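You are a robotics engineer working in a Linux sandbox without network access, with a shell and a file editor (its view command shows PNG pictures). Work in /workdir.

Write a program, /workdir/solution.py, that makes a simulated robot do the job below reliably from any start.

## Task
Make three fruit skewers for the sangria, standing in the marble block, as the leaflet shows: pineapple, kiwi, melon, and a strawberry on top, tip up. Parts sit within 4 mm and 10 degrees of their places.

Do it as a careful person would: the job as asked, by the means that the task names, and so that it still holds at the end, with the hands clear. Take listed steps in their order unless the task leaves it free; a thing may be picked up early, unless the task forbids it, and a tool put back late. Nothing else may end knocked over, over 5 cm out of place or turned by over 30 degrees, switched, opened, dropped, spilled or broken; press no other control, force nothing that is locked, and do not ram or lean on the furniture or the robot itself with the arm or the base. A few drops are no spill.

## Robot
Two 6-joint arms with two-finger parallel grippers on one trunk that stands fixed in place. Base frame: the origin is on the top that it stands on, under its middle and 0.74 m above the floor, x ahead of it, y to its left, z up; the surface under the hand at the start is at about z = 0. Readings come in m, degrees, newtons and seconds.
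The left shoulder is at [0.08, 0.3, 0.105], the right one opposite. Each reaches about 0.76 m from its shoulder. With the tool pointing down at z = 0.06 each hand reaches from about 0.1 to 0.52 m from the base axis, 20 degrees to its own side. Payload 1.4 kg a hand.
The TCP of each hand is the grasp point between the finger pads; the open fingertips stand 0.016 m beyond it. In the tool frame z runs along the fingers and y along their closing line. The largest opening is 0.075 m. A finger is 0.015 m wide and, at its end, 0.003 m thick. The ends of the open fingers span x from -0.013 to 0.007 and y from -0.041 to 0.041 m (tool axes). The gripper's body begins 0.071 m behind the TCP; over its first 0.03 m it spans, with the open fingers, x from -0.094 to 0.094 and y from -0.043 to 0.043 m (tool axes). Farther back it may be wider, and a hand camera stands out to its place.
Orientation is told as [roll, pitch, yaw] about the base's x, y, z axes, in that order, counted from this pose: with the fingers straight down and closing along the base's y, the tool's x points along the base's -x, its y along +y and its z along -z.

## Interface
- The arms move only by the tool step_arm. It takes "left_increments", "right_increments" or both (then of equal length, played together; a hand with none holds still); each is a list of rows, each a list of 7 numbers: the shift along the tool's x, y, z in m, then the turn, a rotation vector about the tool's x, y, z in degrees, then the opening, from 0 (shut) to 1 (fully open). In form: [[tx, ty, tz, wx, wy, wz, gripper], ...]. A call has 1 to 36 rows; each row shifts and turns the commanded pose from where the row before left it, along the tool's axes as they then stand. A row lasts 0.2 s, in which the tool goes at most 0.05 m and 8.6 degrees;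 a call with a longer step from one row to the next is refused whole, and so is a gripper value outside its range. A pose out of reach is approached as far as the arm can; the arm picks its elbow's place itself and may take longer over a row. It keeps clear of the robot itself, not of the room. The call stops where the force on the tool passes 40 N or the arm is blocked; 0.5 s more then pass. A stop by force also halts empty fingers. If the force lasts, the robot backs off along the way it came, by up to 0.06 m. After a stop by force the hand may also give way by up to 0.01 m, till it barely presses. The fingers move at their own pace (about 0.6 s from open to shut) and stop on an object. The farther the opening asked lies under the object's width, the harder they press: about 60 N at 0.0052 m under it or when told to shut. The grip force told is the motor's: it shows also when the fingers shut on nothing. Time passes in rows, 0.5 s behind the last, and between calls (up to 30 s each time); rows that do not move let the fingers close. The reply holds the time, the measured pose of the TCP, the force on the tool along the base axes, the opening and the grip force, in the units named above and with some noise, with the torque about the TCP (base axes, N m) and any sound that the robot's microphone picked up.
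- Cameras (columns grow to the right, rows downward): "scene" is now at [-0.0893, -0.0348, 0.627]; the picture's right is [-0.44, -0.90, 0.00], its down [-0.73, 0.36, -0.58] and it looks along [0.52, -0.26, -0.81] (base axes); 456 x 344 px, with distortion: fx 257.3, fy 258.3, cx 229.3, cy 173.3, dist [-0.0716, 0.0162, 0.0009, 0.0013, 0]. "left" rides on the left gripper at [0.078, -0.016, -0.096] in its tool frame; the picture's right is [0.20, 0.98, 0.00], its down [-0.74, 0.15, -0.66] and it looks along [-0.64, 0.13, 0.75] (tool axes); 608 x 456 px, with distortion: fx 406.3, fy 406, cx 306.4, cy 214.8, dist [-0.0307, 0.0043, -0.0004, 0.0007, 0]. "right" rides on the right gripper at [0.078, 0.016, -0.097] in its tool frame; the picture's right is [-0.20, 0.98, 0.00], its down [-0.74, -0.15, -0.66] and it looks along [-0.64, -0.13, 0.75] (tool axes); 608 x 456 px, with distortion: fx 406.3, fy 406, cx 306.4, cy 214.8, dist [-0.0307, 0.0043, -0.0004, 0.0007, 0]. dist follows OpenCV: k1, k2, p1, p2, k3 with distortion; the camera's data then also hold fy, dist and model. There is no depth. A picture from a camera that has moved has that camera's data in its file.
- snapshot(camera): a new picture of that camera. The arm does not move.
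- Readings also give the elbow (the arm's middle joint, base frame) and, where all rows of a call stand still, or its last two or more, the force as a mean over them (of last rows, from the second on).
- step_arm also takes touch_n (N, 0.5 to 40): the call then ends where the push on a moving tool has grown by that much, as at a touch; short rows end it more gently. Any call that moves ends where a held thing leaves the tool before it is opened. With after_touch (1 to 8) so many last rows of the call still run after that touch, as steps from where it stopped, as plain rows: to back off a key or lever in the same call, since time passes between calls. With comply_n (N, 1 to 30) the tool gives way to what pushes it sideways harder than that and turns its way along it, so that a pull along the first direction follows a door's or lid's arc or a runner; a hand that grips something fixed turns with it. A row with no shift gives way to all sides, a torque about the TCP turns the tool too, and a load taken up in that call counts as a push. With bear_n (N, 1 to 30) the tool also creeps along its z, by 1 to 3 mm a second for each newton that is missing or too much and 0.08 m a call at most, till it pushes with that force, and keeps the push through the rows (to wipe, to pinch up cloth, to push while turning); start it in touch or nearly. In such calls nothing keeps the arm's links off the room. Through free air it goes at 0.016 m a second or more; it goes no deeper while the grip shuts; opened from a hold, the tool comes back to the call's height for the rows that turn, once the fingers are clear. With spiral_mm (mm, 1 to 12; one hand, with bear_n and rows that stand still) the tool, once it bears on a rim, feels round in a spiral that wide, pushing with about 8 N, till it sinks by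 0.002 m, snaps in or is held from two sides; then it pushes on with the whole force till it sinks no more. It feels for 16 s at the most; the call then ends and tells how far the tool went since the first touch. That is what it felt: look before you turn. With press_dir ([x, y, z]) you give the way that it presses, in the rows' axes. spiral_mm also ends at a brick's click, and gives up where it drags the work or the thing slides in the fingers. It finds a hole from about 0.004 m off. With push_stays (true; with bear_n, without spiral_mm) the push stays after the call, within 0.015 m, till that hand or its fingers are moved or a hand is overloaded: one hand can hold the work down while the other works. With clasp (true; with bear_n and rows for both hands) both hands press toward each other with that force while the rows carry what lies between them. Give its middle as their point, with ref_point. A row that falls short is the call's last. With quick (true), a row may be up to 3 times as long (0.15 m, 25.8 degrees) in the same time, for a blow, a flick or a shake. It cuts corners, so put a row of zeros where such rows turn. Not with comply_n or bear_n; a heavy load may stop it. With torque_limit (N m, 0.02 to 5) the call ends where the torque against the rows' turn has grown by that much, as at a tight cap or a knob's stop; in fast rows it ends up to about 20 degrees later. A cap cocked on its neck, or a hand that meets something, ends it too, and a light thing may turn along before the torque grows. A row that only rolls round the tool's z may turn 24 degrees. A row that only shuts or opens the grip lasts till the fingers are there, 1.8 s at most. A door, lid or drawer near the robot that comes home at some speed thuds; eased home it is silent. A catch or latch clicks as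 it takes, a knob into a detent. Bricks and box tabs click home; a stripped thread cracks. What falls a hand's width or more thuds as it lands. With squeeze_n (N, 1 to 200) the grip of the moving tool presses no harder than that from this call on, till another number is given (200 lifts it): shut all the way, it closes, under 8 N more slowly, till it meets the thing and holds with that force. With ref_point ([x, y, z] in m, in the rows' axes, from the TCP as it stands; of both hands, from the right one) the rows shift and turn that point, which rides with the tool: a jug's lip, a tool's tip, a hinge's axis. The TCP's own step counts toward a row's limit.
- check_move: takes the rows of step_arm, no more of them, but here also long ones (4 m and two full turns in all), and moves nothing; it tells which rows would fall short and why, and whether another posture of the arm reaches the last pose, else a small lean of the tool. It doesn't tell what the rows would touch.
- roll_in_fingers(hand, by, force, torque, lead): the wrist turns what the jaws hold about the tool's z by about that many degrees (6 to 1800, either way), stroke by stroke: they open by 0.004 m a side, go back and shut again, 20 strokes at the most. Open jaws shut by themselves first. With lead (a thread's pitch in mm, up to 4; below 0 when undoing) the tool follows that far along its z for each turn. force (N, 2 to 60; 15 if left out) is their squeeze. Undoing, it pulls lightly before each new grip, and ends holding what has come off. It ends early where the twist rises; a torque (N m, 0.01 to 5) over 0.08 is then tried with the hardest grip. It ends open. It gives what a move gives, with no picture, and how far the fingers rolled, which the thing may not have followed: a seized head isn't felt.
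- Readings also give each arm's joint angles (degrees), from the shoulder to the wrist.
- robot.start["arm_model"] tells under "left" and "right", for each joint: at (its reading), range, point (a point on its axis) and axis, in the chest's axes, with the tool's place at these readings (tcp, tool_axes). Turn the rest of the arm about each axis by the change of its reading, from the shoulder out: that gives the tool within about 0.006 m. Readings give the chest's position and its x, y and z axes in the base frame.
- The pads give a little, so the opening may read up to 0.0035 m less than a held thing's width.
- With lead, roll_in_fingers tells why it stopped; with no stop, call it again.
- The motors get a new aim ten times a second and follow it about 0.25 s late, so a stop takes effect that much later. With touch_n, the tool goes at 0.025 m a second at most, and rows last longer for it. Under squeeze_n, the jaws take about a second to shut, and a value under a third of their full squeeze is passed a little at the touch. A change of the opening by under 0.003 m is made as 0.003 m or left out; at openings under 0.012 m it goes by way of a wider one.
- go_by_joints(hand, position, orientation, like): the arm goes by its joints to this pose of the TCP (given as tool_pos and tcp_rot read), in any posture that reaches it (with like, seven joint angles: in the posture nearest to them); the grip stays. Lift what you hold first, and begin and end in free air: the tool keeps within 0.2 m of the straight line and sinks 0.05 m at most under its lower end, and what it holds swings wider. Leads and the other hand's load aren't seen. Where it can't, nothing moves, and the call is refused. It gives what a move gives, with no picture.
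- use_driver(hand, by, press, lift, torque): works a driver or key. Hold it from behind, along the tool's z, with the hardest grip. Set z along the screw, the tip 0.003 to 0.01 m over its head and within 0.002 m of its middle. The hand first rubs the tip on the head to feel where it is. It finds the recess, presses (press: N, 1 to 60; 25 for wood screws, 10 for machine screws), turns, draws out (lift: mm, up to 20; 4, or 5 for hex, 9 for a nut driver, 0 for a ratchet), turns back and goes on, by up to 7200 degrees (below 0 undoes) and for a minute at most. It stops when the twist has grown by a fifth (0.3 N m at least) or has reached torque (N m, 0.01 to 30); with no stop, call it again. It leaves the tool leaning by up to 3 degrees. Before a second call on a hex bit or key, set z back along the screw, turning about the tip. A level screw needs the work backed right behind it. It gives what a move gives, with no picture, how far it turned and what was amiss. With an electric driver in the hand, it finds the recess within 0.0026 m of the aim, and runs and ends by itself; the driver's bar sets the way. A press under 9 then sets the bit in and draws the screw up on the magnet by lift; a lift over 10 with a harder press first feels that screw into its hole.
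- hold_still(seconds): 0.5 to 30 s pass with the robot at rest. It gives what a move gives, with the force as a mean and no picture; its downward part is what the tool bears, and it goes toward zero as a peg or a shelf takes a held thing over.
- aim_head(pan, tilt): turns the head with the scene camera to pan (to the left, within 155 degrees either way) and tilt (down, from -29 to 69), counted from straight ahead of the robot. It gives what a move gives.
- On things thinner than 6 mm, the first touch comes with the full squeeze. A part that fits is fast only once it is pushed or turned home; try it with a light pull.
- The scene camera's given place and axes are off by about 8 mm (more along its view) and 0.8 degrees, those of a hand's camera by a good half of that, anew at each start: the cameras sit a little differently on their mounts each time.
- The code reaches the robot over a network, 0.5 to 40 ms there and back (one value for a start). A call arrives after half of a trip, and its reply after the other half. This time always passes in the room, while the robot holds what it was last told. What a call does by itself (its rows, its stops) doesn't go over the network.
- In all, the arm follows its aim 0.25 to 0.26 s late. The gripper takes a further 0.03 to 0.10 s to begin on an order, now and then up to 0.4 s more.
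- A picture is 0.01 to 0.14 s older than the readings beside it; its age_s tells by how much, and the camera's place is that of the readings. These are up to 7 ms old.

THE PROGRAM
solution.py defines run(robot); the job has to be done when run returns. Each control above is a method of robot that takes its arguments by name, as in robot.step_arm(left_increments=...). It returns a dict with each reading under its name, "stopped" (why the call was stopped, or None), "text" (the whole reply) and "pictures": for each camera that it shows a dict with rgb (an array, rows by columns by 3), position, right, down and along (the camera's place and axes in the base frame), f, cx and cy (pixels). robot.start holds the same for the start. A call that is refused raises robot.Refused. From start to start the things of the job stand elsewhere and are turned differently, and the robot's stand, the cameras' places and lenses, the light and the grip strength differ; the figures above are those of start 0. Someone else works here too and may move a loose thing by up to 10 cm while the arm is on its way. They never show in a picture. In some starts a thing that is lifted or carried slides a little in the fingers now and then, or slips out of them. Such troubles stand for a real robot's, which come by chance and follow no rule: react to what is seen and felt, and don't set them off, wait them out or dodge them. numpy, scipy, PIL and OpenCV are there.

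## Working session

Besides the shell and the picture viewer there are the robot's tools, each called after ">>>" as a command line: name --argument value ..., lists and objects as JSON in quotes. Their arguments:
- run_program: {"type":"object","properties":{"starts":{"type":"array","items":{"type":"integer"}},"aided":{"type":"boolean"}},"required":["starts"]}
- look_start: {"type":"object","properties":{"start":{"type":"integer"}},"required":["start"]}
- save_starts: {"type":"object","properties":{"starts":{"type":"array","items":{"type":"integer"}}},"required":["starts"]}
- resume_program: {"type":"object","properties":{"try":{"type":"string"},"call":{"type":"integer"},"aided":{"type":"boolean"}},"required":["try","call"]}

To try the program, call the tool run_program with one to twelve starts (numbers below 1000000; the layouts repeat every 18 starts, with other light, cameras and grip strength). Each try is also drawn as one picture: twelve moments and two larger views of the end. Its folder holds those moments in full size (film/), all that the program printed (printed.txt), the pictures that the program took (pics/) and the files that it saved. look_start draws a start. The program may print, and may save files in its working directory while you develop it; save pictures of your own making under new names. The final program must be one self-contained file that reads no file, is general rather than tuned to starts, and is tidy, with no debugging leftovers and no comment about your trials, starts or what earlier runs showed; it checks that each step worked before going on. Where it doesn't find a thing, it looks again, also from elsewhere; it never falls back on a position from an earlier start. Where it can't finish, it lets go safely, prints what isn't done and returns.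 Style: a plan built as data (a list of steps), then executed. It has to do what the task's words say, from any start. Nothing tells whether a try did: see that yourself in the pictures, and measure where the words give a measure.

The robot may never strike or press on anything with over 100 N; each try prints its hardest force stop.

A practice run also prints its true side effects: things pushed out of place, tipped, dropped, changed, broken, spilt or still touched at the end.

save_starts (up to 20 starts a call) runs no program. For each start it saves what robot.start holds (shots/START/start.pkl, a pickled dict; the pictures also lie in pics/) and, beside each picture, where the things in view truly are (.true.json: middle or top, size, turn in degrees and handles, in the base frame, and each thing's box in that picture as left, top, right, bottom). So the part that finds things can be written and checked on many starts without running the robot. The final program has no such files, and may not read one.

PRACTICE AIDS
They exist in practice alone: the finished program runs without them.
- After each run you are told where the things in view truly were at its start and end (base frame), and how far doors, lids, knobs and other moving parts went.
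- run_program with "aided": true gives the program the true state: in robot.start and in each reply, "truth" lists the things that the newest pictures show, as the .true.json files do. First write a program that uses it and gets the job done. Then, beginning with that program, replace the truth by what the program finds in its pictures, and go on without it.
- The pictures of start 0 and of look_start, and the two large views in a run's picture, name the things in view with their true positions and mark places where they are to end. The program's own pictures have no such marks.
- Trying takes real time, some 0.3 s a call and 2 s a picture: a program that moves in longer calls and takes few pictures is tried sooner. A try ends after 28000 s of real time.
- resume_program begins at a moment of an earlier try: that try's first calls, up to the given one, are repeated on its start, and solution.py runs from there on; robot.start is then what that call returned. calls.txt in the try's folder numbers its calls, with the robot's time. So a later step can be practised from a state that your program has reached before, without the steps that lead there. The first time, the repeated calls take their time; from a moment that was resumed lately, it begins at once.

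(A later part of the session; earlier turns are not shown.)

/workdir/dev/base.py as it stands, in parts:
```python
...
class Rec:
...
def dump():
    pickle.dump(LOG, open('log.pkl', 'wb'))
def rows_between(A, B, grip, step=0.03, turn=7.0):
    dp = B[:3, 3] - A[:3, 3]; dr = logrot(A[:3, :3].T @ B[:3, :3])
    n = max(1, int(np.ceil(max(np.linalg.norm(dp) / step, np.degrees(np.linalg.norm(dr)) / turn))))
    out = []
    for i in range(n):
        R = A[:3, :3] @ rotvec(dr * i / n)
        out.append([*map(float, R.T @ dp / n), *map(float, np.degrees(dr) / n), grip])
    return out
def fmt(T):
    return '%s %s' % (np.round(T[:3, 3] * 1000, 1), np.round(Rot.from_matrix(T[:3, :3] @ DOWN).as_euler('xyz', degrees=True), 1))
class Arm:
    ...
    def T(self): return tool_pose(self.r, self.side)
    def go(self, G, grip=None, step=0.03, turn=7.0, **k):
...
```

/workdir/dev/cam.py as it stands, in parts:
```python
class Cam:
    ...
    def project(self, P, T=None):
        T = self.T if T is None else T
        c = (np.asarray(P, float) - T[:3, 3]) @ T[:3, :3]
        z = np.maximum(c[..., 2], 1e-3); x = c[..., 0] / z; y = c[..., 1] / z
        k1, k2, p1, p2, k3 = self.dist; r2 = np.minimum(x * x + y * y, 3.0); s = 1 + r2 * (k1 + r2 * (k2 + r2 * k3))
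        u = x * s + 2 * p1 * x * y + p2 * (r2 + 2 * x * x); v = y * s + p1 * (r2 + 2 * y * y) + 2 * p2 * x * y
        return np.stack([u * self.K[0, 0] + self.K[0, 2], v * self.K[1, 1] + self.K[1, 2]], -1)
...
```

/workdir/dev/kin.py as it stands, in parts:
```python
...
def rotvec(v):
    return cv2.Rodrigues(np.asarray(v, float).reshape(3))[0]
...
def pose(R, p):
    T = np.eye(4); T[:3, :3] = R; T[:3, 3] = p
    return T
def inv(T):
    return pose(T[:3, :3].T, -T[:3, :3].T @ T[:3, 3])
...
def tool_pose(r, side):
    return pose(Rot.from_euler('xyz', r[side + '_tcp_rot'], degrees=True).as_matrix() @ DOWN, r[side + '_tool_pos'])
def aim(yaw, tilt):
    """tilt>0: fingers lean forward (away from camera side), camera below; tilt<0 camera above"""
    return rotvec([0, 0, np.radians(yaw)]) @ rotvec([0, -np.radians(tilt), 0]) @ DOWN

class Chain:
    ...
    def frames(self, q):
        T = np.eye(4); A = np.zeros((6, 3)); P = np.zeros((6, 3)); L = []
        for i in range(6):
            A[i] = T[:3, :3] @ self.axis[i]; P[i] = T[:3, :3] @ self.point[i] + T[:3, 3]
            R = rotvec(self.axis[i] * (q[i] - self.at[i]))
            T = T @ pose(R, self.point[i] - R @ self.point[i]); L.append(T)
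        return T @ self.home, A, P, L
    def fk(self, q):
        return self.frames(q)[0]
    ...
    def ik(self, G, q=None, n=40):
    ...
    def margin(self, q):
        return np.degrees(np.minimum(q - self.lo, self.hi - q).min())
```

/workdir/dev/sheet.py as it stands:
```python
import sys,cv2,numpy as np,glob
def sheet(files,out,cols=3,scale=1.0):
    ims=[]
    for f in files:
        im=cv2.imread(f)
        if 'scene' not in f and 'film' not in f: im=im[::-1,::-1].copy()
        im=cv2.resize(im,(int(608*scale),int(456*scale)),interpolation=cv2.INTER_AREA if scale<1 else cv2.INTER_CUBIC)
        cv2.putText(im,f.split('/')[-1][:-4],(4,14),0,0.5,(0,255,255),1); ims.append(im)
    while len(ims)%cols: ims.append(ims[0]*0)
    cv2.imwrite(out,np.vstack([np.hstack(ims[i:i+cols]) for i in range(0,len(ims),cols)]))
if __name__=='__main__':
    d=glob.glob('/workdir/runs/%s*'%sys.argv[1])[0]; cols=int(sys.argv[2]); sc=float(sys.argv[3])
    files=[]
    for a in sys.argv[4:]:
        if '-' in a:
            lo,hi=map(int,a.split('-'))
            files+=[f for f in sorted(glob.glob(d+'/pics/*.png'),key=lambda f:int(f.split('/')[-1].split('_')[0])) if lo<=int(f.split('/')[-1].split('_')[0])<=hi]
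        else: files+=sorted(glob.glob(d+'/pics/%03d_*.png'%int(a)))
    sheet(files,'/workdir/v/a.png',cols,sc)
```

```bash
cd /workdir; grep -v "^t=" runs/004_start0/printed.txt | sed 's/right hand would fall /X/g; s/every row is in reach/ok/g' | cut -c1-900 | head -56; python3 dev/sheet.py 004 2 1 1-30
```

```text
dq cmd [2. 2. 2. 2. 2. 2.] meas [1.78 1.47 1.31 1.95 1.57 1.66] pos [-10.4  -1.8 -14.8] [2.1, -0.1, 2.5] 21.7
dq cmd [1.5 1.5 1.5 1.5 1.5 1.5] meas [1.53 1.52 1.25 2.   1.46 1.54] pos [ -9.9  -2.6 -14.8] [-2.1, -1.0, -2.2] 22.4
dq cmd [1.25 1.25 1.25 1.25 1.25 1.25] meas [1.33 1.48 1.29 1.91 1.35 1.41] pos [ -9.4  -3.1 -14.8] [-2.6, -0.6, -2.5] 23.1
dq cmd [1. 1. 1. 1. 1. 1.] meas [1.29 1.42 1.25 1.77 1.35 1.49] pos [ -8.8  -2.8 -14.2] [-0.1, 1.9, -0.8] 23.9
dq cmd [0.75 0.75 0.75 0.75 0.75 0.75] meas [0.74 1.   1.2  1.16 0.95 0.95] pos [ -6.3  -3.1 -11.7] [2.4, 3.3, 2.4] 24.6
dq cmd [0.5 0.5 0.5 0.5 0.5 0.5] meas [0.67 0.75 1.1  0.88 0.83 0.53] pos [-5.4 -2.7 -9.9] [-3.2, -2.5, -4.5] 25.3
dq cmd [0.25 0.25 0.25 0.25 0.25 0.25] meas [0.4  0.41 0.84 0.71 0.62 0.5 ] pos [-4.1 -2.6 -6.9] [-2.8, -0.3, -3.8] 26.0
dq cmd [0. 0. 0. 0. 0. 0.] meas [0.18 0.31 0.88 0.34 0.4  0.01] pos [-2.9 -2.6 -6.4] [-1.2, 0.7, -3.1] 26.7
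dq cmd [-0.25 -0.25 -0.25 -0.25 -0.25 -0.25] meas [0.08 0.16 0.59 0.35 0.31 0.05] pos [-2.2 -2.3 -4.2] [-2.1, -0.5, -3.1] 27.4
dq cmd [-0.5 -0.5 -0.5 -0.5 -0.5 -0.5] meas [-0.3  -0.    0.14  0.18 -0.26 -0.33] pos [-0.6 -1.6 -1.1] [-3.3, -2.5, -3.9] 28.2
dq cmd [-0.75 -0.75 -0.75 -0.75 -0.75 -0.75] meas [-0.47 -0.14 -0.46  0.05 -0.41 -0.4 ] pos [ 1.4 -0.6  2.9] [1.1, 3.2, 0.7] 29.1
dq cmd [-1. -1. -1. -1. -1. -1.] meas [-0.9  -0.53 -0.51 -0.44 -1.06 -0.88] pos [ 2.8 -0.3  5.3] [-2.2, -0.5, -4.9] 29.9
dq cmd [-0.75 -0.75 -0.75 -0.75 -0.75 -0.75] meas [-0.61 -0.6  -0.45 -0.49 -0.96 -0.82] pos [2.1 0.7 5.4] [0.8, -0.9, -1.8] 30.6
dq cmd [-0.5 -0.5 -0.5 -0.5 -0.5 -0.5] meas [-0.63 -0.55 -0.47 -0.46 -0.7  -0.56] pos [2.6 0.2 5.4] [-0.6, -1.0, -1.4] 31.3
dq cmd [-0.25 -0.25 -0.25 -0.25 -0.25 -0.25] meas [-0.27 -0.64 -0.18 -0.56 -0.55 -0.4 ] pos [1.4 1.1 4.4] [1.9, 0.2, 2.2] 32.0
dq cmd [0. 0. 0. 0. 0. 0.] meas [-0.04 -0.18 -0.28 -0.4  -0.32 -0.13] pos [1.4 1.9 2.7] [1.6, -0.4, 1.3] 32.8
dq cmd [0.1 0.1 0.1 0.1 0.1 0.1] meas [ 0.16 -0.16 -0.21 -0.39 -0.2  -0.01] pos [0.9 2.4 2.3] [1.9, -1.5, 2.2] 33.5
dq cmd [0.2 0.2 0.2 0.2 0.2 0.2] meas [ 0.2  -0.12  0.04 -0.27 -0.14  0.06] pos [-0.1  1.7  0.6] [-1.6, -3.4, -1.4] 34.3
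dq cmd [0.3 0.3 0.3 0.3 0.3 0.3] meas [ 0.39 -0.1   0.4  -0.27  0.04  0.08] pos [-1.2  1.4 -1.4] [1.3, 1.0, 1.6] 35.0
dq cmd [0.4 0.4 0.4 0.4 0.4 0.4] meas [ 0.58 -0.03  0.39 -0.13  0.33  0.4 ] pos [-1.6  1.5 -1.7] [2.7, 0.1, 2.9] 35.7
dq cmd [0.5 0.5 0.5 0.5 0.5 0.5] meas [ 0.5   0.07  0.43 -0.04  0.3   0.31] pos [-1.7  0.9 -2.5] [-0.3, 0.1, 1.1] 36.4
dq cmd [0.6 0.6 0.6 0.6 0.6 0.6] meas [0.53 0.23 0.35 0.12 0.29 0.41] pos [-2.  1. -3.] [0.7, -0.5, 1.3] 37.2
dq cmd [2. 2. 2. 2. 2. 2.] meas [2.01 1.27 1.93 1.42 1.59 1.74] pos [-11.1  -1.  -16.7] [3.3, 0.7, 4.2] 37.9
dq cmd [0. 0. 0. 0. 0. 0.] meas [-0.09 -0.09  0.2   0.   -0.19 -0.13] pos [-0.7 -0.5 -0.8] [-2.3, -0.3, -0.1] 45.6
dq cmd [-2. -2. -2. -2. -2. -2.] meas [-1.71 -1.15 -1.81 -1.21 -1.6  -1.64] pos [ 9.   0.6 16.4] [-1.7, -0.4, -3.8] 46.3
dq cmd [0. 0. 0. 0. 0. 0.] meas [-0.33  0.14 -0.09  0.06 -0.2  -0.34] pos [ 0.7 -1.  -0.3] [-1.2, -0.4, -1.1] 54.1
dq cmd [2. 2. 2. 2. 2. 2.] meas [1.61 1.94 0.98 1.75 1.52 1.31] pos [ -8.1  -1.1 -15. ] [0.1, -0.8, 2.3] 54.8
dq cmd [0. 0. 0. 0. 0. 0.] meas [-0.1  -0.01  0.31 -0.24 -0.28 -0.16] pos [-0.2  0.1 -1.5] [0.0, 0.8, -0.1] 62.5
dq cmd [-2. -2. -2. -2. -2. -2.] meas [-1.55 -1.6  -1.46 -1.26 -1.42 -1.55] pos [ 7.6  0.  16.6] [-2.4, 0.0, -3.7] 63.2
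dq cmd [0. 0. 0. 0. 0. 0.] meas [-0.11 -0.03 -0.05  0.23 -0.16 -0.05] pos [-0.6 -0.6  0.1] [-1.0, 0.7, 1.3] 71.0
dq cmd [2. 2. 2. 2. 2. 2.] meas [1.14 1.4  1.46 1.39 1.16 0.94] pos [ -8.1  -2.9 -15. ] [1.7, -0.4, 3.1] 71.7
dq cmd [0. 0. 0. 0. 0. 0.] meas [ 0.03  0.31 -0.22  0.15 -0.19 -0.16] pos [ 0.   0.8 -0.5] [-0.1, 1.0, -0.6] 75.8
dq cmd [-2. -2. -2. -2. -2. -2.] meas [-1.98 -1.63 -1.4  -1.54 -1.66 -2.  ] pos [ 9.1 -1.1 16.7] [-0.6, 0.4, -2.3] 76.5
dq cmd [0. 0. 0. 0. 0. 0.] meas [ 0.03  0.27 -0.09  0.3  -0.04  0.  ] pos [-0.6 -0.1 -1.1] [-0.2, 0.9, 0.3] 80.6
0.1 20 0 ['0/0:X', '1/1:ok', '1/6:ok', '1/11:ok', '1/16:X', '1/22:X']
0.1 20 20 ['0/0:X', '0/0:X', '1/5:ok', '1/10:ok', '1/15:X', '1/21:X']
0.1 20 40 ['0/0:X', '0/0:X', '1/1:ok', '1/7:ok', '1/12:X', '1/18:X']
0.1 30 0 ['1/4:ok', '1/5:ok', '1/10:ok', "1/14:Xshort: row 8 (row 8: the arm would meet the robot's body; short by 0.01 m and 0.0 degrees; no clear posture reaches the last pose from here; it does with the tool turned by [-13.0, 0.0, -7.0] degrees about the base axes)", "1/18:Xshort: row 7, 8 (row 7: the arm would meet the robot's body; short by 0.01 m and 0.0 degrees; no clear posture reaches the last pose from here; it does with the tool turned by [-26.0, 0.0, -15.0] degrees about the base axes)", "1/22:Xshort: row 7, 8 (row 7: the arm would meet the robot's body; short by 0.028 m and 0.0 degrees; no clear posture reaches the last pose from here; it does with the tool turned by [-18.0, 21.0, -11.0] degrees about the base axes)"]
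0.1 30 20 ['1/1:ok', '1/2:ok', '1/7:ok', '1/11:X', '1/16:X', '1/20:X']
0.1 30 40 ['0/0:X', '0/0:X', '0/0:ok', '1/5:ok', '1/10:X', '1/15:X']
0.1 40 0 ['1/9:ok', '1/10:ok', '1/14:ok', '1/17:X', '1/14:X', '1/9:X']
0.1 40 20 ['0/0:X', '0/0:ok', '1/3:ok', '1/7:X', '1/11:X', '1/14:X']
0.1 40 40 ['0/0:X', '0/0:X', '0/0:X', '0/0:X', '1/1:X', '1/7:X']
0.12 20 0 ['1/2:ok', '1/4:ok', '1/9:ok', '1/15:ok', '1/20:X', '1/26:X']
0.12 20 20 ['1/1:ok', '1/3:ok', '1/8:ok', '1/14:ok', '1/19:X', '1/25:X']
0.12 20 40 ['0/0:X', '0/0:X', '1/5:ok', '1/10:ok', '1/16:ok', '1/22:X']
0.12 30 0 ['1/7:ok', '1/9:ok', '1/14:ok', '1/18:X', '1/23:X', '1/26:X']
0.12 30 20 ['1/5:ok', '1/6:ok', '1/11:ok', '1/16:X', '1/21:X', '1/26:X']
0.12 30 40 ['0/0:X', '0/0:ok', '1/5:ok', '1/10:ok', '1/16:X', '1/21:X']
0.12 40 0 ['1/13:ok', '1/14:ok', '1/18:ok', '1/22:X', '1/19:X', '1/15:X']
0.12 40 20 ['1/6:ok', '1/8:ok', '1/12:ok', '1/16:X', '1/20:X', '1/22:X']
0.12 40 40 ['0/0:X', '0/0:X', '1/0:ok', '1/5:X', '1/11:X', '1/17:X']
0.15 20 0 ['1/6:ok', '1/8:ok', '1/14:ok', '1/19:ok', '1/26:X', '1/32:X']
0.15 20 20 ['1/5:ok', '1/7:ok', '1/12:ok', '1/18:ok', '1/25:X', '1/31:X']
0.15 20 40 ['1/1:ok', '1/3:ok', '1/9:ok', '1/15:ok', '1/21:ok', '1/28:ok']
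0.15 30 0 ['1/12:ok', '1/14:ok', '1/19:ok', '1/24:ok', '1/30:X', '1/27:X']
```

View /workdir/v/a.png

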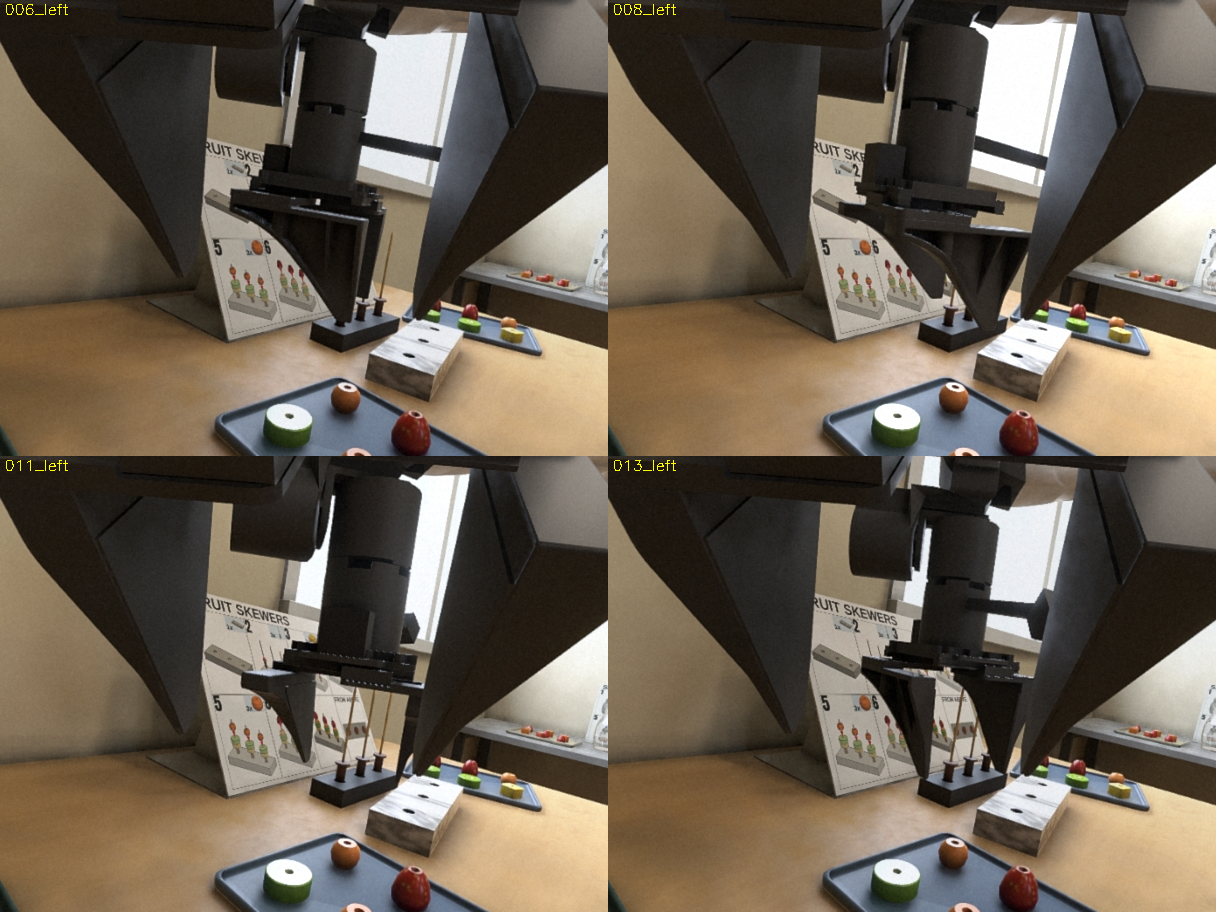

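```bash
cd /workdir/dev && cat > t3.py <<'EOF'
exec(open('kin.py').read()); exec(open('cam.py').read())
import pickle
L=pickle.load(open('../runs/004_start0/log.pkl','rb'))
ims=[]
for i,(n,k,o) in enumerate(L):
    if n=='snapshot':
        cam=Cam(o['pictures']['left']); T=tool_pose(L[i-1][2],'right')
        g=(255*(cam.rgb[...,::-1]/255.)**0.5).astype(np.uint8)
        im=cv2.resize(g,None,fx=2,fy=2,interpolation=cv2.INTER_CUBIC)
        def pl(P,c): cv2.polylines(im,[np.int32(((cam.project(np.array(P)@T[:3,:3].T+T[:3,3])+.5)*2-.5)*16)],False,c,1,cv2.LINE_AA,4)
        j=len(ims)
        if j==2:
            for z in np.arange(-.16,.021,.02): pl([[0,-.08,z],[0,.08,z]],(0,255,0))
            for y in np.arange(-.08,.081,.02): pl([[0,y,-.16],[0,y,.02]],(0,255,0) if abs(y)>1e-6 else (0,0,255))
        else:
            yy=0.04 if j!=3 else 0.016
            for z in np.arange(-.16,.021,.02): pl([[-.08,yy,z],[.1,yy,z]],(0,255,0))
            for x in np.arange(-.08,.101,.02): pl([[x,yy,-.16],[x,yy,.02]],(0,255,0) if abs(x)>1e-6 else (0,0,255))
        ims.append(im[::-1,::-1][0:760,400:1000])
cv2.imwrite('../v/a.png',np.hstack([ims[0],ims[2],ims[3]]))
EOF
python3 t3.py
```

```text
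(no output)
```

View /workdir/v/a.png

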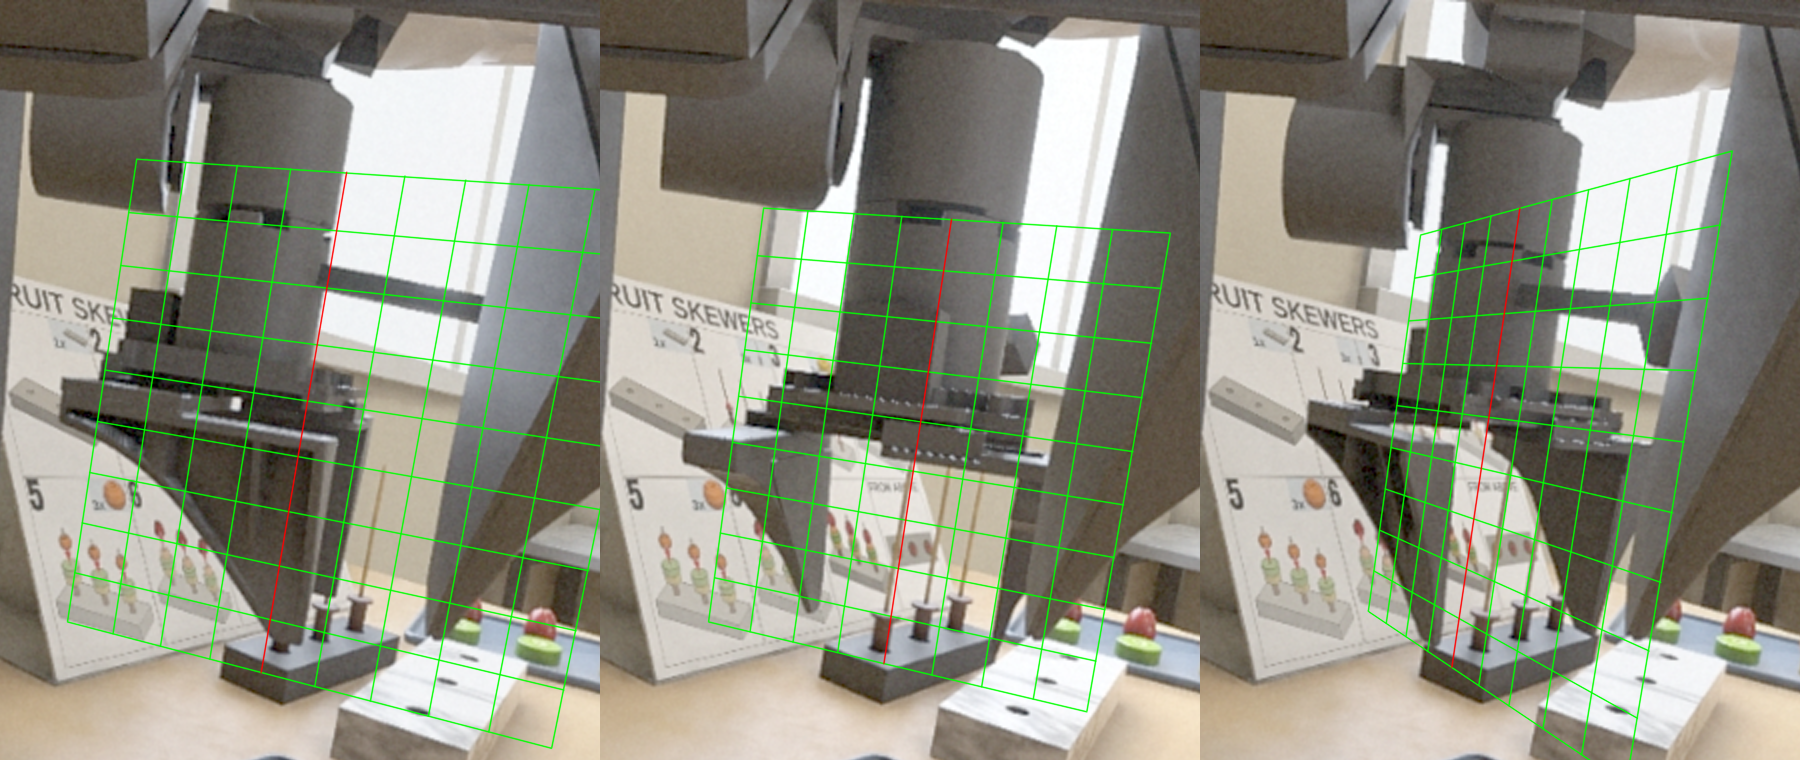

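```bash
cd /workdir/dev && cat > e3.py <<'EOF'
def hand_points(w):
    P = []
    for z, x0, t in ((0.014, -0.007, 0.003), (0.0, -0.018, 0.007), (-0.02, -0.034, 0.013), (-0.04, -0.054, 0.02), (-0.06, -0.094, 0.028), (-0.08, -0.094, 0.028)):
        for x in np.linspace(x0, 0.007, int((0.007 - x0) / 0.015) + 2):
            for y in (w / 2, w / 2 + t, -w / 2, -w / 2 - t): P.append([x, y, z])
    for x in np.linspace(-0.094, 0.007, 7):
        for y in (-0.02, 0, 0.02): P.append([x, y, -0.071])
    for d in np.r_[np.eye(3), -np.eye(3)]: P.append(np.array([0.085, 0, -0.105]) + d * [0.025, 0.04, 0.025])
    return np.array(P)
def run(robot):
    robot = Rec(robot)
    rng = np.random.default_rng(5)
    try:
        truth = robot.start['truth']
        blk = [t for t in truth if 'block' in t['name']][0]
        sk = np.array([t['centre'][:2] for t in truth if t['name'] == 'skewer'])
        c = np.array(blk['centre']); Rb = rotvec([0, 0, np.radians(blk['yaw'])])
        marks = c + np.array([[-.09, 0, .016], [0, 0, .016], [.09, 0, .016]]) @ Rb.T
        HP = hand_points(0.075)
        for side in ('right', 'left'):
            if side == 'left' and c[1] < -0.1: continue
            a = Arm(robot, side); ch = Chain(robot.start, side)
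            cam = Cam(robot.start['pictures'][side]); M = inv(a.T) @ cam.T
            def free(q):
                T, A, P, L = ch.frames(q); X = HP @ T[:3, :3].T + T[:3, 3]
                d = np.linalg.norm(X[:, None, :2] - sk, axis=2).min(1)
                if X[:, 2].min() < 0.06 or ((d < 0.035) & (X[:, 2] < 0.19)).any() or X[:, 0].max() > 0.50: return False
                if np.linalg.norm(X - P[1], axis=1).min() < 0.09 or np.linalg.norm(X[:, :2], axis=1).min() < 0.07: return False
                return True
            G = a.cmd.copy(); G[2, 3] = 0.165; G[0, 3] -= 0.01; a.go(G)
            G = G.copy(); G[:3, :3] = G[:3, :3] @ rotvec([0, np.radians(-25), 0]).T.T; G = pose(aim(np.degrees(np.arctan2(G[1, 3] - ch.point[0, 1], G[0, 3] - 0.06)) * 0.5, 30), [G[0, 3] - 0.02, G[1, 3], 0.22]); a.go(G)
            q = ch.ik(a.cmd)[0]; n = 0
            for it in range(60000):
                R = rotvec([0, 0, rng.uniform(-np.pi, np.pi)]) @ rotvec([np.radians(rng.uniform(-20, 20)), 0, 0]) @ aim(0, rng.uniform(-35, 25))
                C = pose(R, [0, 0, 0]) @ M
                d = C[:3, :3] @ [rng.uniform(-.2, .2), rng.uniform(-.35, 0), 1] * rng.uniform(0.2, 0.38)
                G = pose(R, marks[1] - d - C[:3, 3])
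                uv = cam.project(marks, G @ M)
                if not ((uv[:, 0] > 30) & (uv[:, 0] < 578) & (uv[:, 1] > 25) & (uv[:, 1] < 160 + 140 * (abs(uv[:, 0] - 305) < 90))).all(): continue
                q1, e = ch.ik(G, n=20)
                if e > 1e-4 or ch.margin(q1) < 4: continue
                k = int(max(np.abs(q1 - q).max() / 0.07, 3))
                path = [q + (q1 - q) * (i + 1) / k for i in range(k)]
                if not all(free(x) for x in path): continue
                rows = []
                for x in path:
                    T = ch.fk(x); rows += rows_between(a.cmd, T, 1.0, 0.045, 8); a.cmd = T
                rows += [[0, 0, 0, 0, 0, 0, 1.0]]
                for i in range(0, len(rows), 36): a.r = robot.step_arm(**{side + '_increments': rows[i:i + 36]})
                q = q1; robot.snapshot(camera=side); n += 1
                print(side, fmt(a.T), np.round((a.T[:3, 3] - a.cmd[:3, 3]) * 1000, 1), a.r['stopped'], a.r[side + '_joint angles'])
                if a.r['stopped']: a.cmd = a.T; q = ch.ik(a.T, q)[0]
                if n >= 30: break
            a.go(pose(aim(0, 30), [a.cmd[0, 3], a.cmd[1, 3], 0.22]))
            s = 1 if side == 'left' else -1
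            a.go(pose(aim(0, 30), [0.32, 0.3 * s, 0.22])); a.go(pose(aim(60 * s, 30), [0.2, 0.55 * s, 0.22]))
            for g in (0.6, 0.3, 0.0): a.go(a.cmd, grip=g); a.go(a.cmd); robot.snapshot(camera=side)
        for pan in (-40, 0, 40):
            robot.aim_head(pan=pan, tilt=55); robot.snapshot(camera='scene')
    finally:
        dump()
EOF
cat kin.py cam.py base.py e3.py > ../solution.py
```

```text
(no output)
```

>>> run_program --starts '[3,8,13]' --aided true

```text
start 3: the program ran to its end; ended at 333 s after 165 calls; force stops 0; side effects: none; picture: runs/005_start3/film.png
truly, at the start (base frame, m): marble skewer block middle [0.188, -0.065, 0.016], turned 141.0 degrees; skewer middle [0.388, -0.024, 0.086], turned -87.0 degrees; pineapple chunk middle [0.226, 0.298, 0.015], turned 70.0 degrees; kiwi round middle [0.324, -0.26, 0.013], turned 90.0 degrees; melon ball middle [0.319, 0.164, 0.017], turned 36.0 degrees; hulled strawberry middle [0.338, -0.334, 0.021], turned 56.0 degrees; skewer middle [0.392, -0.079, 0.086], turned -87.0 degrees; pineapple chunk middle [0.191, 0.23, 0.015], turned 2.0 degrees; kiwi round middle [0.395, -0.247, 0.013], turned 22.0 degrees; melon ball middle [0.29, 0.265, 0.017], turned -32.0 degrees; hulled strawberry middle [0.409, -0.322, 0.021], turned -12.0 degrees; skewer middle [0.395, -0.133, 0.086], turned -87.0 degrees; pineapple chunk middle [0.253, -0.272, 0.015], turned -29.0 degrees; kiwi round middle [0.354, 0.232, 0.013], turned -83.0 degrees; melon ball middle [0.267, -0.347, 0.017], turned -63.0 degrees; hulled strawberry middle [0.255, 0.197, 0.021], turned -117.0 degrees
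truly, at the end (base frame, m): marble skewer block middle [0.241, -0.012, 0.016], turned 140.0 degrees; skewer middle [0.388, -0.024, 0.086], turned -87.0 degrees; pineapple chunk middle [0.226, 0.298, 0.015], turned 70.0 degrees; kiwi round middle [0.324, -0.26, 0.013], turned 90.0 degrees; melon ball middle [0.319, 0.164, 0.017], turned 36.0 degrees; hulled strawberry middle [0.338, -0.334, 0.021], turned 56.0 degrees; skewer middle [0.392, -0.079, 0.086], turned -87.0 degrees; pineapple chunk middle [0.191, 0.23, 0.015], turned 2.0 degrees; kiwi round middle [0.395, -0.247, 0.013], turned 22.0 degrees; melon ball middle [0.29, 0.265, 0.017], turned -32.0 degrees; hulled strawberry middle [0.409, -0.322, 0.021], turned -12.0 degrees; skewer middle [0.395, -0.133, 0.086], turned -87.0 degrees; pineapple chunk middle [0.253, -0.272, 0.015], turned -29.0 degrees; kiwi round middle [0.354, 0.232, 0.013], turned -83.0 degrees; melon ball middle [0.267, -0.347, 0.017], turned -63.0 degrees; hulled strawberry middle [0.255, 0.197, 0.021], turned -117.0 degrees
129.2] [  0.5   1.1 -11.9] None [87.3, 31.3, 0.0, 74.4, 80.0, 116.1, -43.6]
left [240.4  19.5 137.2] [   9.1   -6.4 -161.1] [ -0.1  -1.8 -13.3] None [60.7, 4.4, 0.0, 97.0, 70.7, 82.1, -99.3]
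left [143.2   0.   91.6] [ -7.4 -12.8 -47.8] [  1.6   0.1 -11.5] None [70.4, 4.4, 0.0, 107.3, 53.8, 88.0, 22.0]
left [164.8  25.1  85.5] [  4.7 -18.4 -61.1] [  0.3   0.4 -14.4] None [72.1, -1.0, 0.0, 114.3, 49.5, 98.1, 10.6]
left [227.8  -9.  120.4] [   5.4    7.2 -175.6] [ -0.7   0.6 -11.6] None [71.0, 7.5, 0.0, 99.5, 65.9, 95.5, -105.3]
left [183.1  32.9 177.5] [  19.7   15.3 -170. ] [  0.   -0.3 -12.8] None [82.2, -14.8, 0.0, 112.5, 62.5, 105.1, -93.2]
left [257.7  38.4 142.1] [  12.4   -8.  -160.4] [ -0.6   0.8 -12.5] None [54.8, 0.7, 0.0, 100.2, 69.2, 79.1, -103.8]
left [205.  -49.3 200.1] [-17.8  21.7  23.1] [ -1.    2.3 -14. ] None [50.6, 12.2, 0.0, 82.3, 73.0, 64.9, 79.9]
t=317.5 left cmd [206.  -51.6 220. ] [  0. -30.   0.] err [  0.2   0.5 -11.7] [-4.5  5.3  2.8] F [-0.3, 2.6, -0.5] open 0.0751 0.2 q [71.1, 20.3, 0.0, 60.8, 87.6, 112.4, 72.8] None
t=320.6 left cmd [320. 300. 220.] [  0. -30.   0.] err [-17.8   2.8 -45.4] [-3.3  5.2  2.4] F [-0.6, -1.7, 1.5] open 0.0751 0.0 q [-3.0, -18.6, 0.0, 109.6, 64.3, 86.9, 0.9] None
t=323.2 left cmd [200. 550. 220.] [  0. -30.  60.] err [-23.   -5.8 -52.6] [-4.1  4.9  1.4] F [-0.5, -4.4, -5.2] open 0.0751 0.0 q [-63.2, -12.3, 0.0, 106.5, 61.6, 91.4, -2.6] None
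t=324.1 left cmd [200. 550. 220.] [  0. -30.  60.] err [-23.5  -5.4 -52.5] [-4.   4.9  1.5] F [-0.8, -4.6, -1.9] open 0.0451 0.0 q [-63.3, -12.3, 0.0, 106.5, 61.6, 91.4, -2.6] None
t=324.8 left cmd [200. 550. 220.] [  0. -30.  60.] err [-23.5  -5.4 -52.5] [-4.   4.9  1.6] F [-0.6, -3.1, -2.7] open 0.0451 0.0 q [-63.3, -12.3, 0.0, 106.5, 61.6, 91.4, -2.6] None
t=325.7 left cmd [200. 550. 220.] [  0. -30.  60.] err [-23.4  -5.3 -52.4] [-4.   4.9  1.6] F [-0.6, -2.3, -2.0] open 0.023 0.1 q [-63.3, -12.3, 0.0, 106.5, 61.6, 91.4, -2.5] None
t=326.5 left cmd [200. 550. 220.] [  0. -30.  60.] err [-23.4  -5.3 -52.4] [-4.   4.9  1.6] F [-0.1, -2.1, -1.4] open 0.023 0.0 q [-63.3, -12.3, 0.0, 106.5, 61.6, 91.4, -2.5] None
t=327.4 left cmd [200. 550. 220.] [  0. -30.  60.] err [-23.4  -5.3 -52.4] [-4.   4.9  1.7] F [-0.3, -2.0, -1.3] open 0.0 44.5 q [-63.3, -12.3, 0.0, 106.5, 61.6, 91.4, -2.5] None
t=328.1 left cmd [200. 550. 220.] [  0. -30.  60.] err [-23.4  -5.3 -52.4] [-4.   4.9  1.7] F [-0.2, -2.4, -1.8] open 0.0 44.9 q [-63.3, -12.3, 0.0, 106.5, 61.6, 91.4, -2.5] None

start 8: the program ran to its end; ended at 154 s after 83 calls; force stops 0; side effects: none; picture: runs/005_start8/film.png
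truly, at the start (base frame, m): marble skewer block middle [0.266, -0.315, 0.016], turned -47.0 degrees; skewer middle [0.444, -0.277, 0.086], turned -78.0 degrees; pineapple chunk middle [0.314, -0.057, 0.015], turned 103.0 degrees; kiwi round middle [0.269, -0.511, 0.013], turned 87.0 degrees; melon ball middle [0.465, -0.116, 0.017], turned 69.0 degrees; hulled strawberry middle [0.278, -0.586, 0.021], turned 53.0 degrees; skewer middle [0.454, -0.331, 0.086], turned -77.0 degrees; pineapple chunk middle [0.322, -0.132, 0.015], turned 35.0 degrees; kiwi round middle [0.341, -0.503, 0.013], turned 19.0 degrees; melon ball middle [0.385, -0.049, 0.017], turned 1.0 degrees; hulled strawberry middle [0.349, -0.578, 0.021], turned -15.0 degrees; skewer middle [0.466, -0.385, 0.086], turned -78.0 degrees; pineapple chunk middle [0.198, -0.519, 0.015], turned -32.0 degrees; kiwi round middle [0.457, -0.041, 0.013], turned -50.0 degrees; melon ball middle [0.206, -0.595, 0.017], turned -66.0 degrees; hulled strawberry middle [0.394, -0.124, 0.021], turned -84.0 degrees
truly, at the end (base frame, m): marble skewer block middle [0.266, -0.315, 0.016], turned -47.0 degrees; skewer middle [0.444, -0.277, 0.086], turned -78.0 degrees; pineapple chunk middle [0.314, -0.057, 0.015], turned 103.0 degrees; melon ball middle [0.465, -0.116, 0.017], turned 69.0 degrees; hulled strawberry middle [0.278, -0.586, 0.021], turned 53.0 degrees; skewer middle [0.454, -0.331, 0.086], turned -77.0 degrees; pineapple chunk middle [0.322, -0.132, 0.015], turned 35.0 degrees; melon ball middle [0.385, -0.049, 0.017], turned 1.0 degrees; hulled strawberry middle [0.349, -0.578, 0.021], turned -15.0 degrees; skewer middle [0.466, -0.385, 0.086], turned -78.0 degrees; kiwi round middle [0.457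, -0.041, 0.013], turned -50.0 degrees; melon ball middle [0.206, -0.595, 0.017], turned -66.0 degrees; hulled strawberry middle [0.394, -0.124, 0.021], turned -84.0 degrees; pale cork middle [0.427, 0.26, 0.016], turned -2.0 degrees; pale cork middle [0.427, 0.336, 0.016], turned -15.0 degrees; pale cork middle [0.355, 0.26, 0.016], turned 0.0 degrees
-388.3  176.3] [-14.4 -17.4  67.4] [-0.4 -2.1 -2.8] None [-31.5, -28.6, 0.0, 114.2, 82.1, 71.1, -94.6]
right [ 239.8 -267.4  157.1] [ 14.2  14.7 -70.1] [ 1.  -4.3  1.5] None [-19.4, -20.8, 0.0, 119.1, 79.6, 69.8, 52.9]
right [ 187.7 -406.2  167.1] [-15.3 -15.1  54.7] [ 3.3 -2.7  1.3] None [-41.0, -35.5, 0.0, 119.5, 81.7, 73.9, -91.7]
right [ 179.9 -375.7  119.2] [ 16.9 -15.3   9.5] [ 1.6 -4.6  1. ] None [-43.8, -19.4, 0.0, 122.2, 82.3, 67.9, -56.6]
right [ 288.7 -225.5  189. ] [  9.9   5.8 -94.8] [-2.2 -1.1 -4. ] None [4.9, -18.0, 0.0, 107.0, 80.3, 86.1, 100.6]
right [ 265.6 -293.   154.1] [  18.5    1.7 -100.9] [0.6 0.1 0.7] None [-12.0, -32.6, 0.0, 124.2, 69.9, 88.1, 89.5]
right [ 233.1 -326.9  139.4] [-9.8 -8.2 49.6] [ 0.7 -1.3 -3.6] None [2.4, -27.2, 0.0, 121.8, 72.7, 90.7, -46.6]
right [ 208.4 -279.2  136.7] [-16.9  -7.6  41.8] [3.1 0.9 0.6] None [28.4, -30.1, 0.0, 124.9, 73.8, 104.7, -13.8]
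t=140.7 right cmd [ 205.3 -280.1  220. ] [  0. -30.   0.] err [ 2.1 -1.8 -4.3] [-0.6  0.6  0.7] F [1.4, 3.9, -1.0] open 0.075 0.0 q [10.5, -38.3, 0.0, 109.8, 79.5, 95.3, 8.3] None
t=142.0 right cmd [ 320. -300.  220.] [  0. -30.   0.] err [-2.  -1.1 -4.4] [-0.2  0.8 -0.1] F [-2.6, 0.1, -1.8] open 0.075 0.1 q [-0.1, -16.9, 0.0, 99.9, 67.8, 90.2, -0.1] None
t=144.6 right cmd [ 200. -550.  220.] [  0. -30. -60.] err [ 1.5  4.6 -2.6] [0.3 0.3 0.9] F [-0.2, 3.2, -4.1] open 0.075 0.1 q [-60.1, -11.9, 0.0, 96.1, 66.3, 89.5, -0.9] None
t=145.5 right cmd [ 200. -550.  220.] [  0. -30. -60.] err [ 1.   2.8 -3. ] [0.5 0.3 0.6] F [-0.6, 2.7, -2.9] open 0.045 0.1 q [-60.5, -11.6, 0.0, 95.8, 66.3, 89.5, -0.9] None
t=146.2 right cmd [ 200. -550.  220.] [  0. -30. -60.] err [ 1.   2.7 -2.9] [0.5 0.3 0.6] F [-1.4, 2.5, -3.0] open 0.045 0.1 q [-60.5, -11.6, 0.0, 95.8, 66.3, 89.5, -0.9] None
t=147.2 right cmd [ 200. -550.  220.] [  0. -30. -60.] err [ 1.   2.7 -2.8] [0.4 0.3 0.6] F [-0.2, 2.3, -2.6] open 0.0229 0.1 q [-60.5, -11.6, 0.0, 95.8, 66.3, 89.5, -0.9] None
t=147.9 right cmd [ 200. -550.  220.] [  0. -30. -60.] err [ 1.   2.6 -2.8] [0.4 0.3 0.6] F [-1.3, 2.4, -3.4] open 0.0229 0.0 q [-60.5, -11.6, 0.0, 95.8, 66.3, 89.5, -0.9] None
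t=148.9 right cmd [ 200. -550.  220.] [  0. -30. -60.] err [ 1.   2.6 -2.7] [0.4 0.3 0.6] F [-0.3, 1.5, -2.1] open 0.0 44.9 q [-60.5, -11.6, 0.0, 95.8, 66.3, 89.5, -0.9] None
t=149.7 right cmd [ 200. -550.  220.] [  0. -30. -60.] err [ 1.1  2.6 -2.7] [0.4 0.3 0.6] F [-0.8, 2.6, -2.2] open 0.0 44.3 q [-60.5, -11.6, 0.0, 95.8, 66.3, 89.5, -0.9] None

start 13: the program ran to its end; ended at 152 s after 83 calls; force stops 0; side effects: none; picture: runs/005_start13/film.png
truly, at the start (base frame, m): marble skewer block middle [0.265, -0.296, 0.016], turned -51.0 degrees; skewer middle [0.423, -0.256, 0.086], turned -77.0 degrees; pineapple chunk middle [0.227, -0.008, 0.015], turned 85.0 degrees; kiwi round middle [0.323, -0.538, 0.013], turned 99.0 degrees; melon ball middle [0.352, -0.112, 0.017], turned 51.0 degrees; hulled strawberry middle [0.348, -0.61, 0.021], turned 65.0 degrees; skewer middle [0.435, -0.309, 0.086], turned -77.0 degrees; pineapple chunk middle [0.212, -0.082, 0.015], turned 17.0 degrees; kiwi round middle [0.391, -0.515, 0.013], turned 31.0 degrees; melon ball middle [0.298, -0.023, 0.017], turned -17.0 degrees; hulled strawberry middle [0.416, -0.586, 0.021], turned -3.0 degrees; skewer middle [0.447, -0.363, 0.086], turned -77.0 degrees; pineapple chunk middle [0.255, -0.562, 0.015], turned -20.0 degrees; kiwi round middle [0.368, -0.038, 0.013], turned -68.0 degrees; melon ball middle [0.28, -0.634, 0.017], turned -54.0 degrees; hulled strawberry middle [0.282, -0.097, 0.021], turned -102.0 degrees
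truly, at the end (base frame, m): marble skewer block middle [0.265, -0.296, 0.016], turned -51.0 degrees; skewer middle [0.423, -0.256, 0.086], turned -77.0 degrees; pineapple chunk middle [0.227, -0.008, 0.015], turned 85.0 degrees; melon ball middle [0.352, -0.112, 0.017], turned 51.0 degrees; hulled strawberry middle [0.348, -0.61, 0.021], turned 65.0 degrees; skewer middle [0.435, -0.309, 0.086], turned -77.0 degrees; pineapple chunk middle [0.212, -0.082, 0.015], turned 17.0 degrees; melon ball middle [0.298, -0.023, 0.017], turned -17.0 degrees; hulled strawberry middle [0.416, -0.586, 0.021], turned -3.0 degrees; skewer middle [0.447, -0.363, 0.086], turned -77.0 degrees; kiwi round middle [0.368, -0.038, 0.013], turned -68.0 degrees; melon ball middle [0.28, -0.634, 0.017], turned -54.0 degrees; hulled strawberry middle [0.282, -0.097, 0.021], turned -102.0 degrees; pale cork middle [0.427, 0.26, 0.016], turned -2.0 degrees; pale cork middle [0.427, 0.336, 0.016], turned -15.0 degrees; pale cork middle [0.355, 0.26, 0.016], turned 0.0 degrees
8 -289.4  162. ] [ 12.8  16.6 -80.8] [ 0.3 -0.5  0.8] None [-24.2, -16.0, 0.0, 115.2, 78.9, 69.2, 58.8]
right [ 226.9 -311.8  129.6] [-13.1   2.4   5.8] [-0.6  0.2  0.1] None [8.2, -11.4, 0.0, 115.3, 79.2, 103.0, 2.5]
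right [ 229.1 -367.9  178.4] [-14.8 -17.5  67.3] [ 1.1 -1.1 -1.2] None [-24.3, -31.2, 0.0, 115.1, 81.0, 72.7, -87.0]
right [ 237.8 -248.1  158. ] [ 14.4  14.4 -69.8] [ 0.5 -3.1  2.6] None [-13.4, -23.2, 0.0, 120.4, 78.4, 70.2, 59.0]
right [ 287.8 -206.3  192.6] [ 10.9   5.8 -94.7] [-1.1 -0.3 -0.4] None [10.7, -18.5, 0.0, 106.8, 79.7, 87.4, 106.2]
right [ 262.2 -272.8  156.3] [  18.9    1.7 -101. ] [-0.9  1.8  2.9] None [-4.1, -34.3, 0.0, 124.5, 70.8, 90.6, 97.1]
right [ 231.  -306.5  141.2] [-9.7 -8.3 49.5] [-1.4 -0.1 -2.1] None [9.4, -27.1, 0.0, 121.3, 73.2, 92.2, -39.6]
right [ 181.9 -277.8  160.3] [  4.4 -12.6  -3.5] [ 0.5 -2.  -1.3] None [4.0, -34.0, 0.0, 119.3, 81.7, 87.2, 7.3]
t=139.1 right cmd [ 181.4 -275.8  220. ] [  0. -30.   0.] err [-0.2 -0.2 -2.3] [0.2 0.2 0.6] F [0.3, -1.7, -5.0] open 0.0749 0.1 q [16.8, -42.7, 0.0, 110.1, 83.7, 97.9, 14.2] None
t=140.6 right cmd [ 320. -300.  220.] [  0. -30.   0.] err [-4.  -0.7 -3.1] [-0.1  0.4 -0.1] F [-3.3, 1.2, -4.7] open 0.0749 0.0 q [-0.1, -17.5, 0.0, 100.2, 67.8, 90.1, 0.0] None
t=143.1 right cmd [ 200. -550.  220.] [  0. -30. -60.] err [ 0.   4.3 -1.7] [0.6 0.4 1.1] F [-1.1, 4.0, -5.2] open 0.0749 0.0 q [-60.4, -11.7, 0.0, 95.6, 66.9, 89.4, -1.3] None
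t=144.1 right cmd [ 200. -550.  220.] [  0. -30. -60.] err [ 0.2  3.9 -0.9] [0.4 0.5 0.6] F [-1.4, 2.2, -2.1] open 0.045 0.0 q [-60.4, -11.6, 0.0, 95.4, 66.8, 89.6, -1.0] None
t=144.8 right cmd [ 200. -550.  220.] [  0. -30. -60.] err [ 0.2  3.9 -0.9] [0.4 0.5 0.6] F [-1.3, 3.0, -2.8] open 0.045 0.1 q [-60.4, -11.6, 0.0, 95.4, 66.8, 89.6, -1.0] None
t=145.7 right cmd [ 200. -550.  220.] [  0. -30. -60.] err [ 0.2  3.5 -0.7] [0.3 0.4 0.6] F [0.0, 1.8, -1.5] open 0.0221 0.1 q [-60.5, -11.6, 0.0, 95.4, 66.8, 89.6, -1.0] None
t=146.4 right cmd [ 200. -550.  220.] [  0. -30. -60.] err [ 0.2  3.5 -0.7] [0.3 0.4 0.6] F [0.5, 2.5, -2.4] open 0.0221 0.1 q [-60.5, -11.6, 0.0, 95.4, 66.8, 89.6, -1.0] None
t=147.3 right cmd [ 200. -550.  220.] [  0. -30. -60.] err [ 0.1  2.8 -0.6] [0.4 0.3 0.6] F [-0.9, 3.3, -4.0] open 0.0 42.4 q [-60.6, -11.6, 0.0, 95.3, 66.8, 89.5, -1.0] None
t=148.1 right cmd [ 200. -550.  220.] [  0. -30. -60.] err [ 0.1  2.8 -0.5] [0.4 0.3 0.6] F [-0.5, 3.3, -2.9] open 0.0 42.1 q [-60.6, -11.6, 0.0, 95.3, 66.8, 89.5, -1.0] None
```

```bash
cd /workdir; python3 - <<'EOF'
import sys; sys.path.insert(0,'dev')
from sheet import *
f=[]
for s in (3,8,13):
    g=sorted(glob.glob(f'runs/005_start{s}/pics/*t.png')); f+=g[3:31:7]
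sheet(f,'v/a.png',4,0.6)
import pickle
L=pickle.load(open('runs/005_start3/log.pkl','rb'))
last=None
for i,(n,k,o) in enumerate(L):
    b=[t['centre'] for t in o.get('truth',[]) if 'block' in t['name']]
    if b and b[0]!=last: print(i,n,b,L[i-1][2].get('clock'),L[i-1][2].get('right_tool_pos')); last=b[0]
print([ (i,o['stopped']) for i,(n,k,o) in enumerate(L) if o['stopped']])
EOF
```

```text
0 start [[0.188, -0.065, 0.016]] None None
5 step_arm [[0.241, -0.012, 0.016]] None None
[]
```

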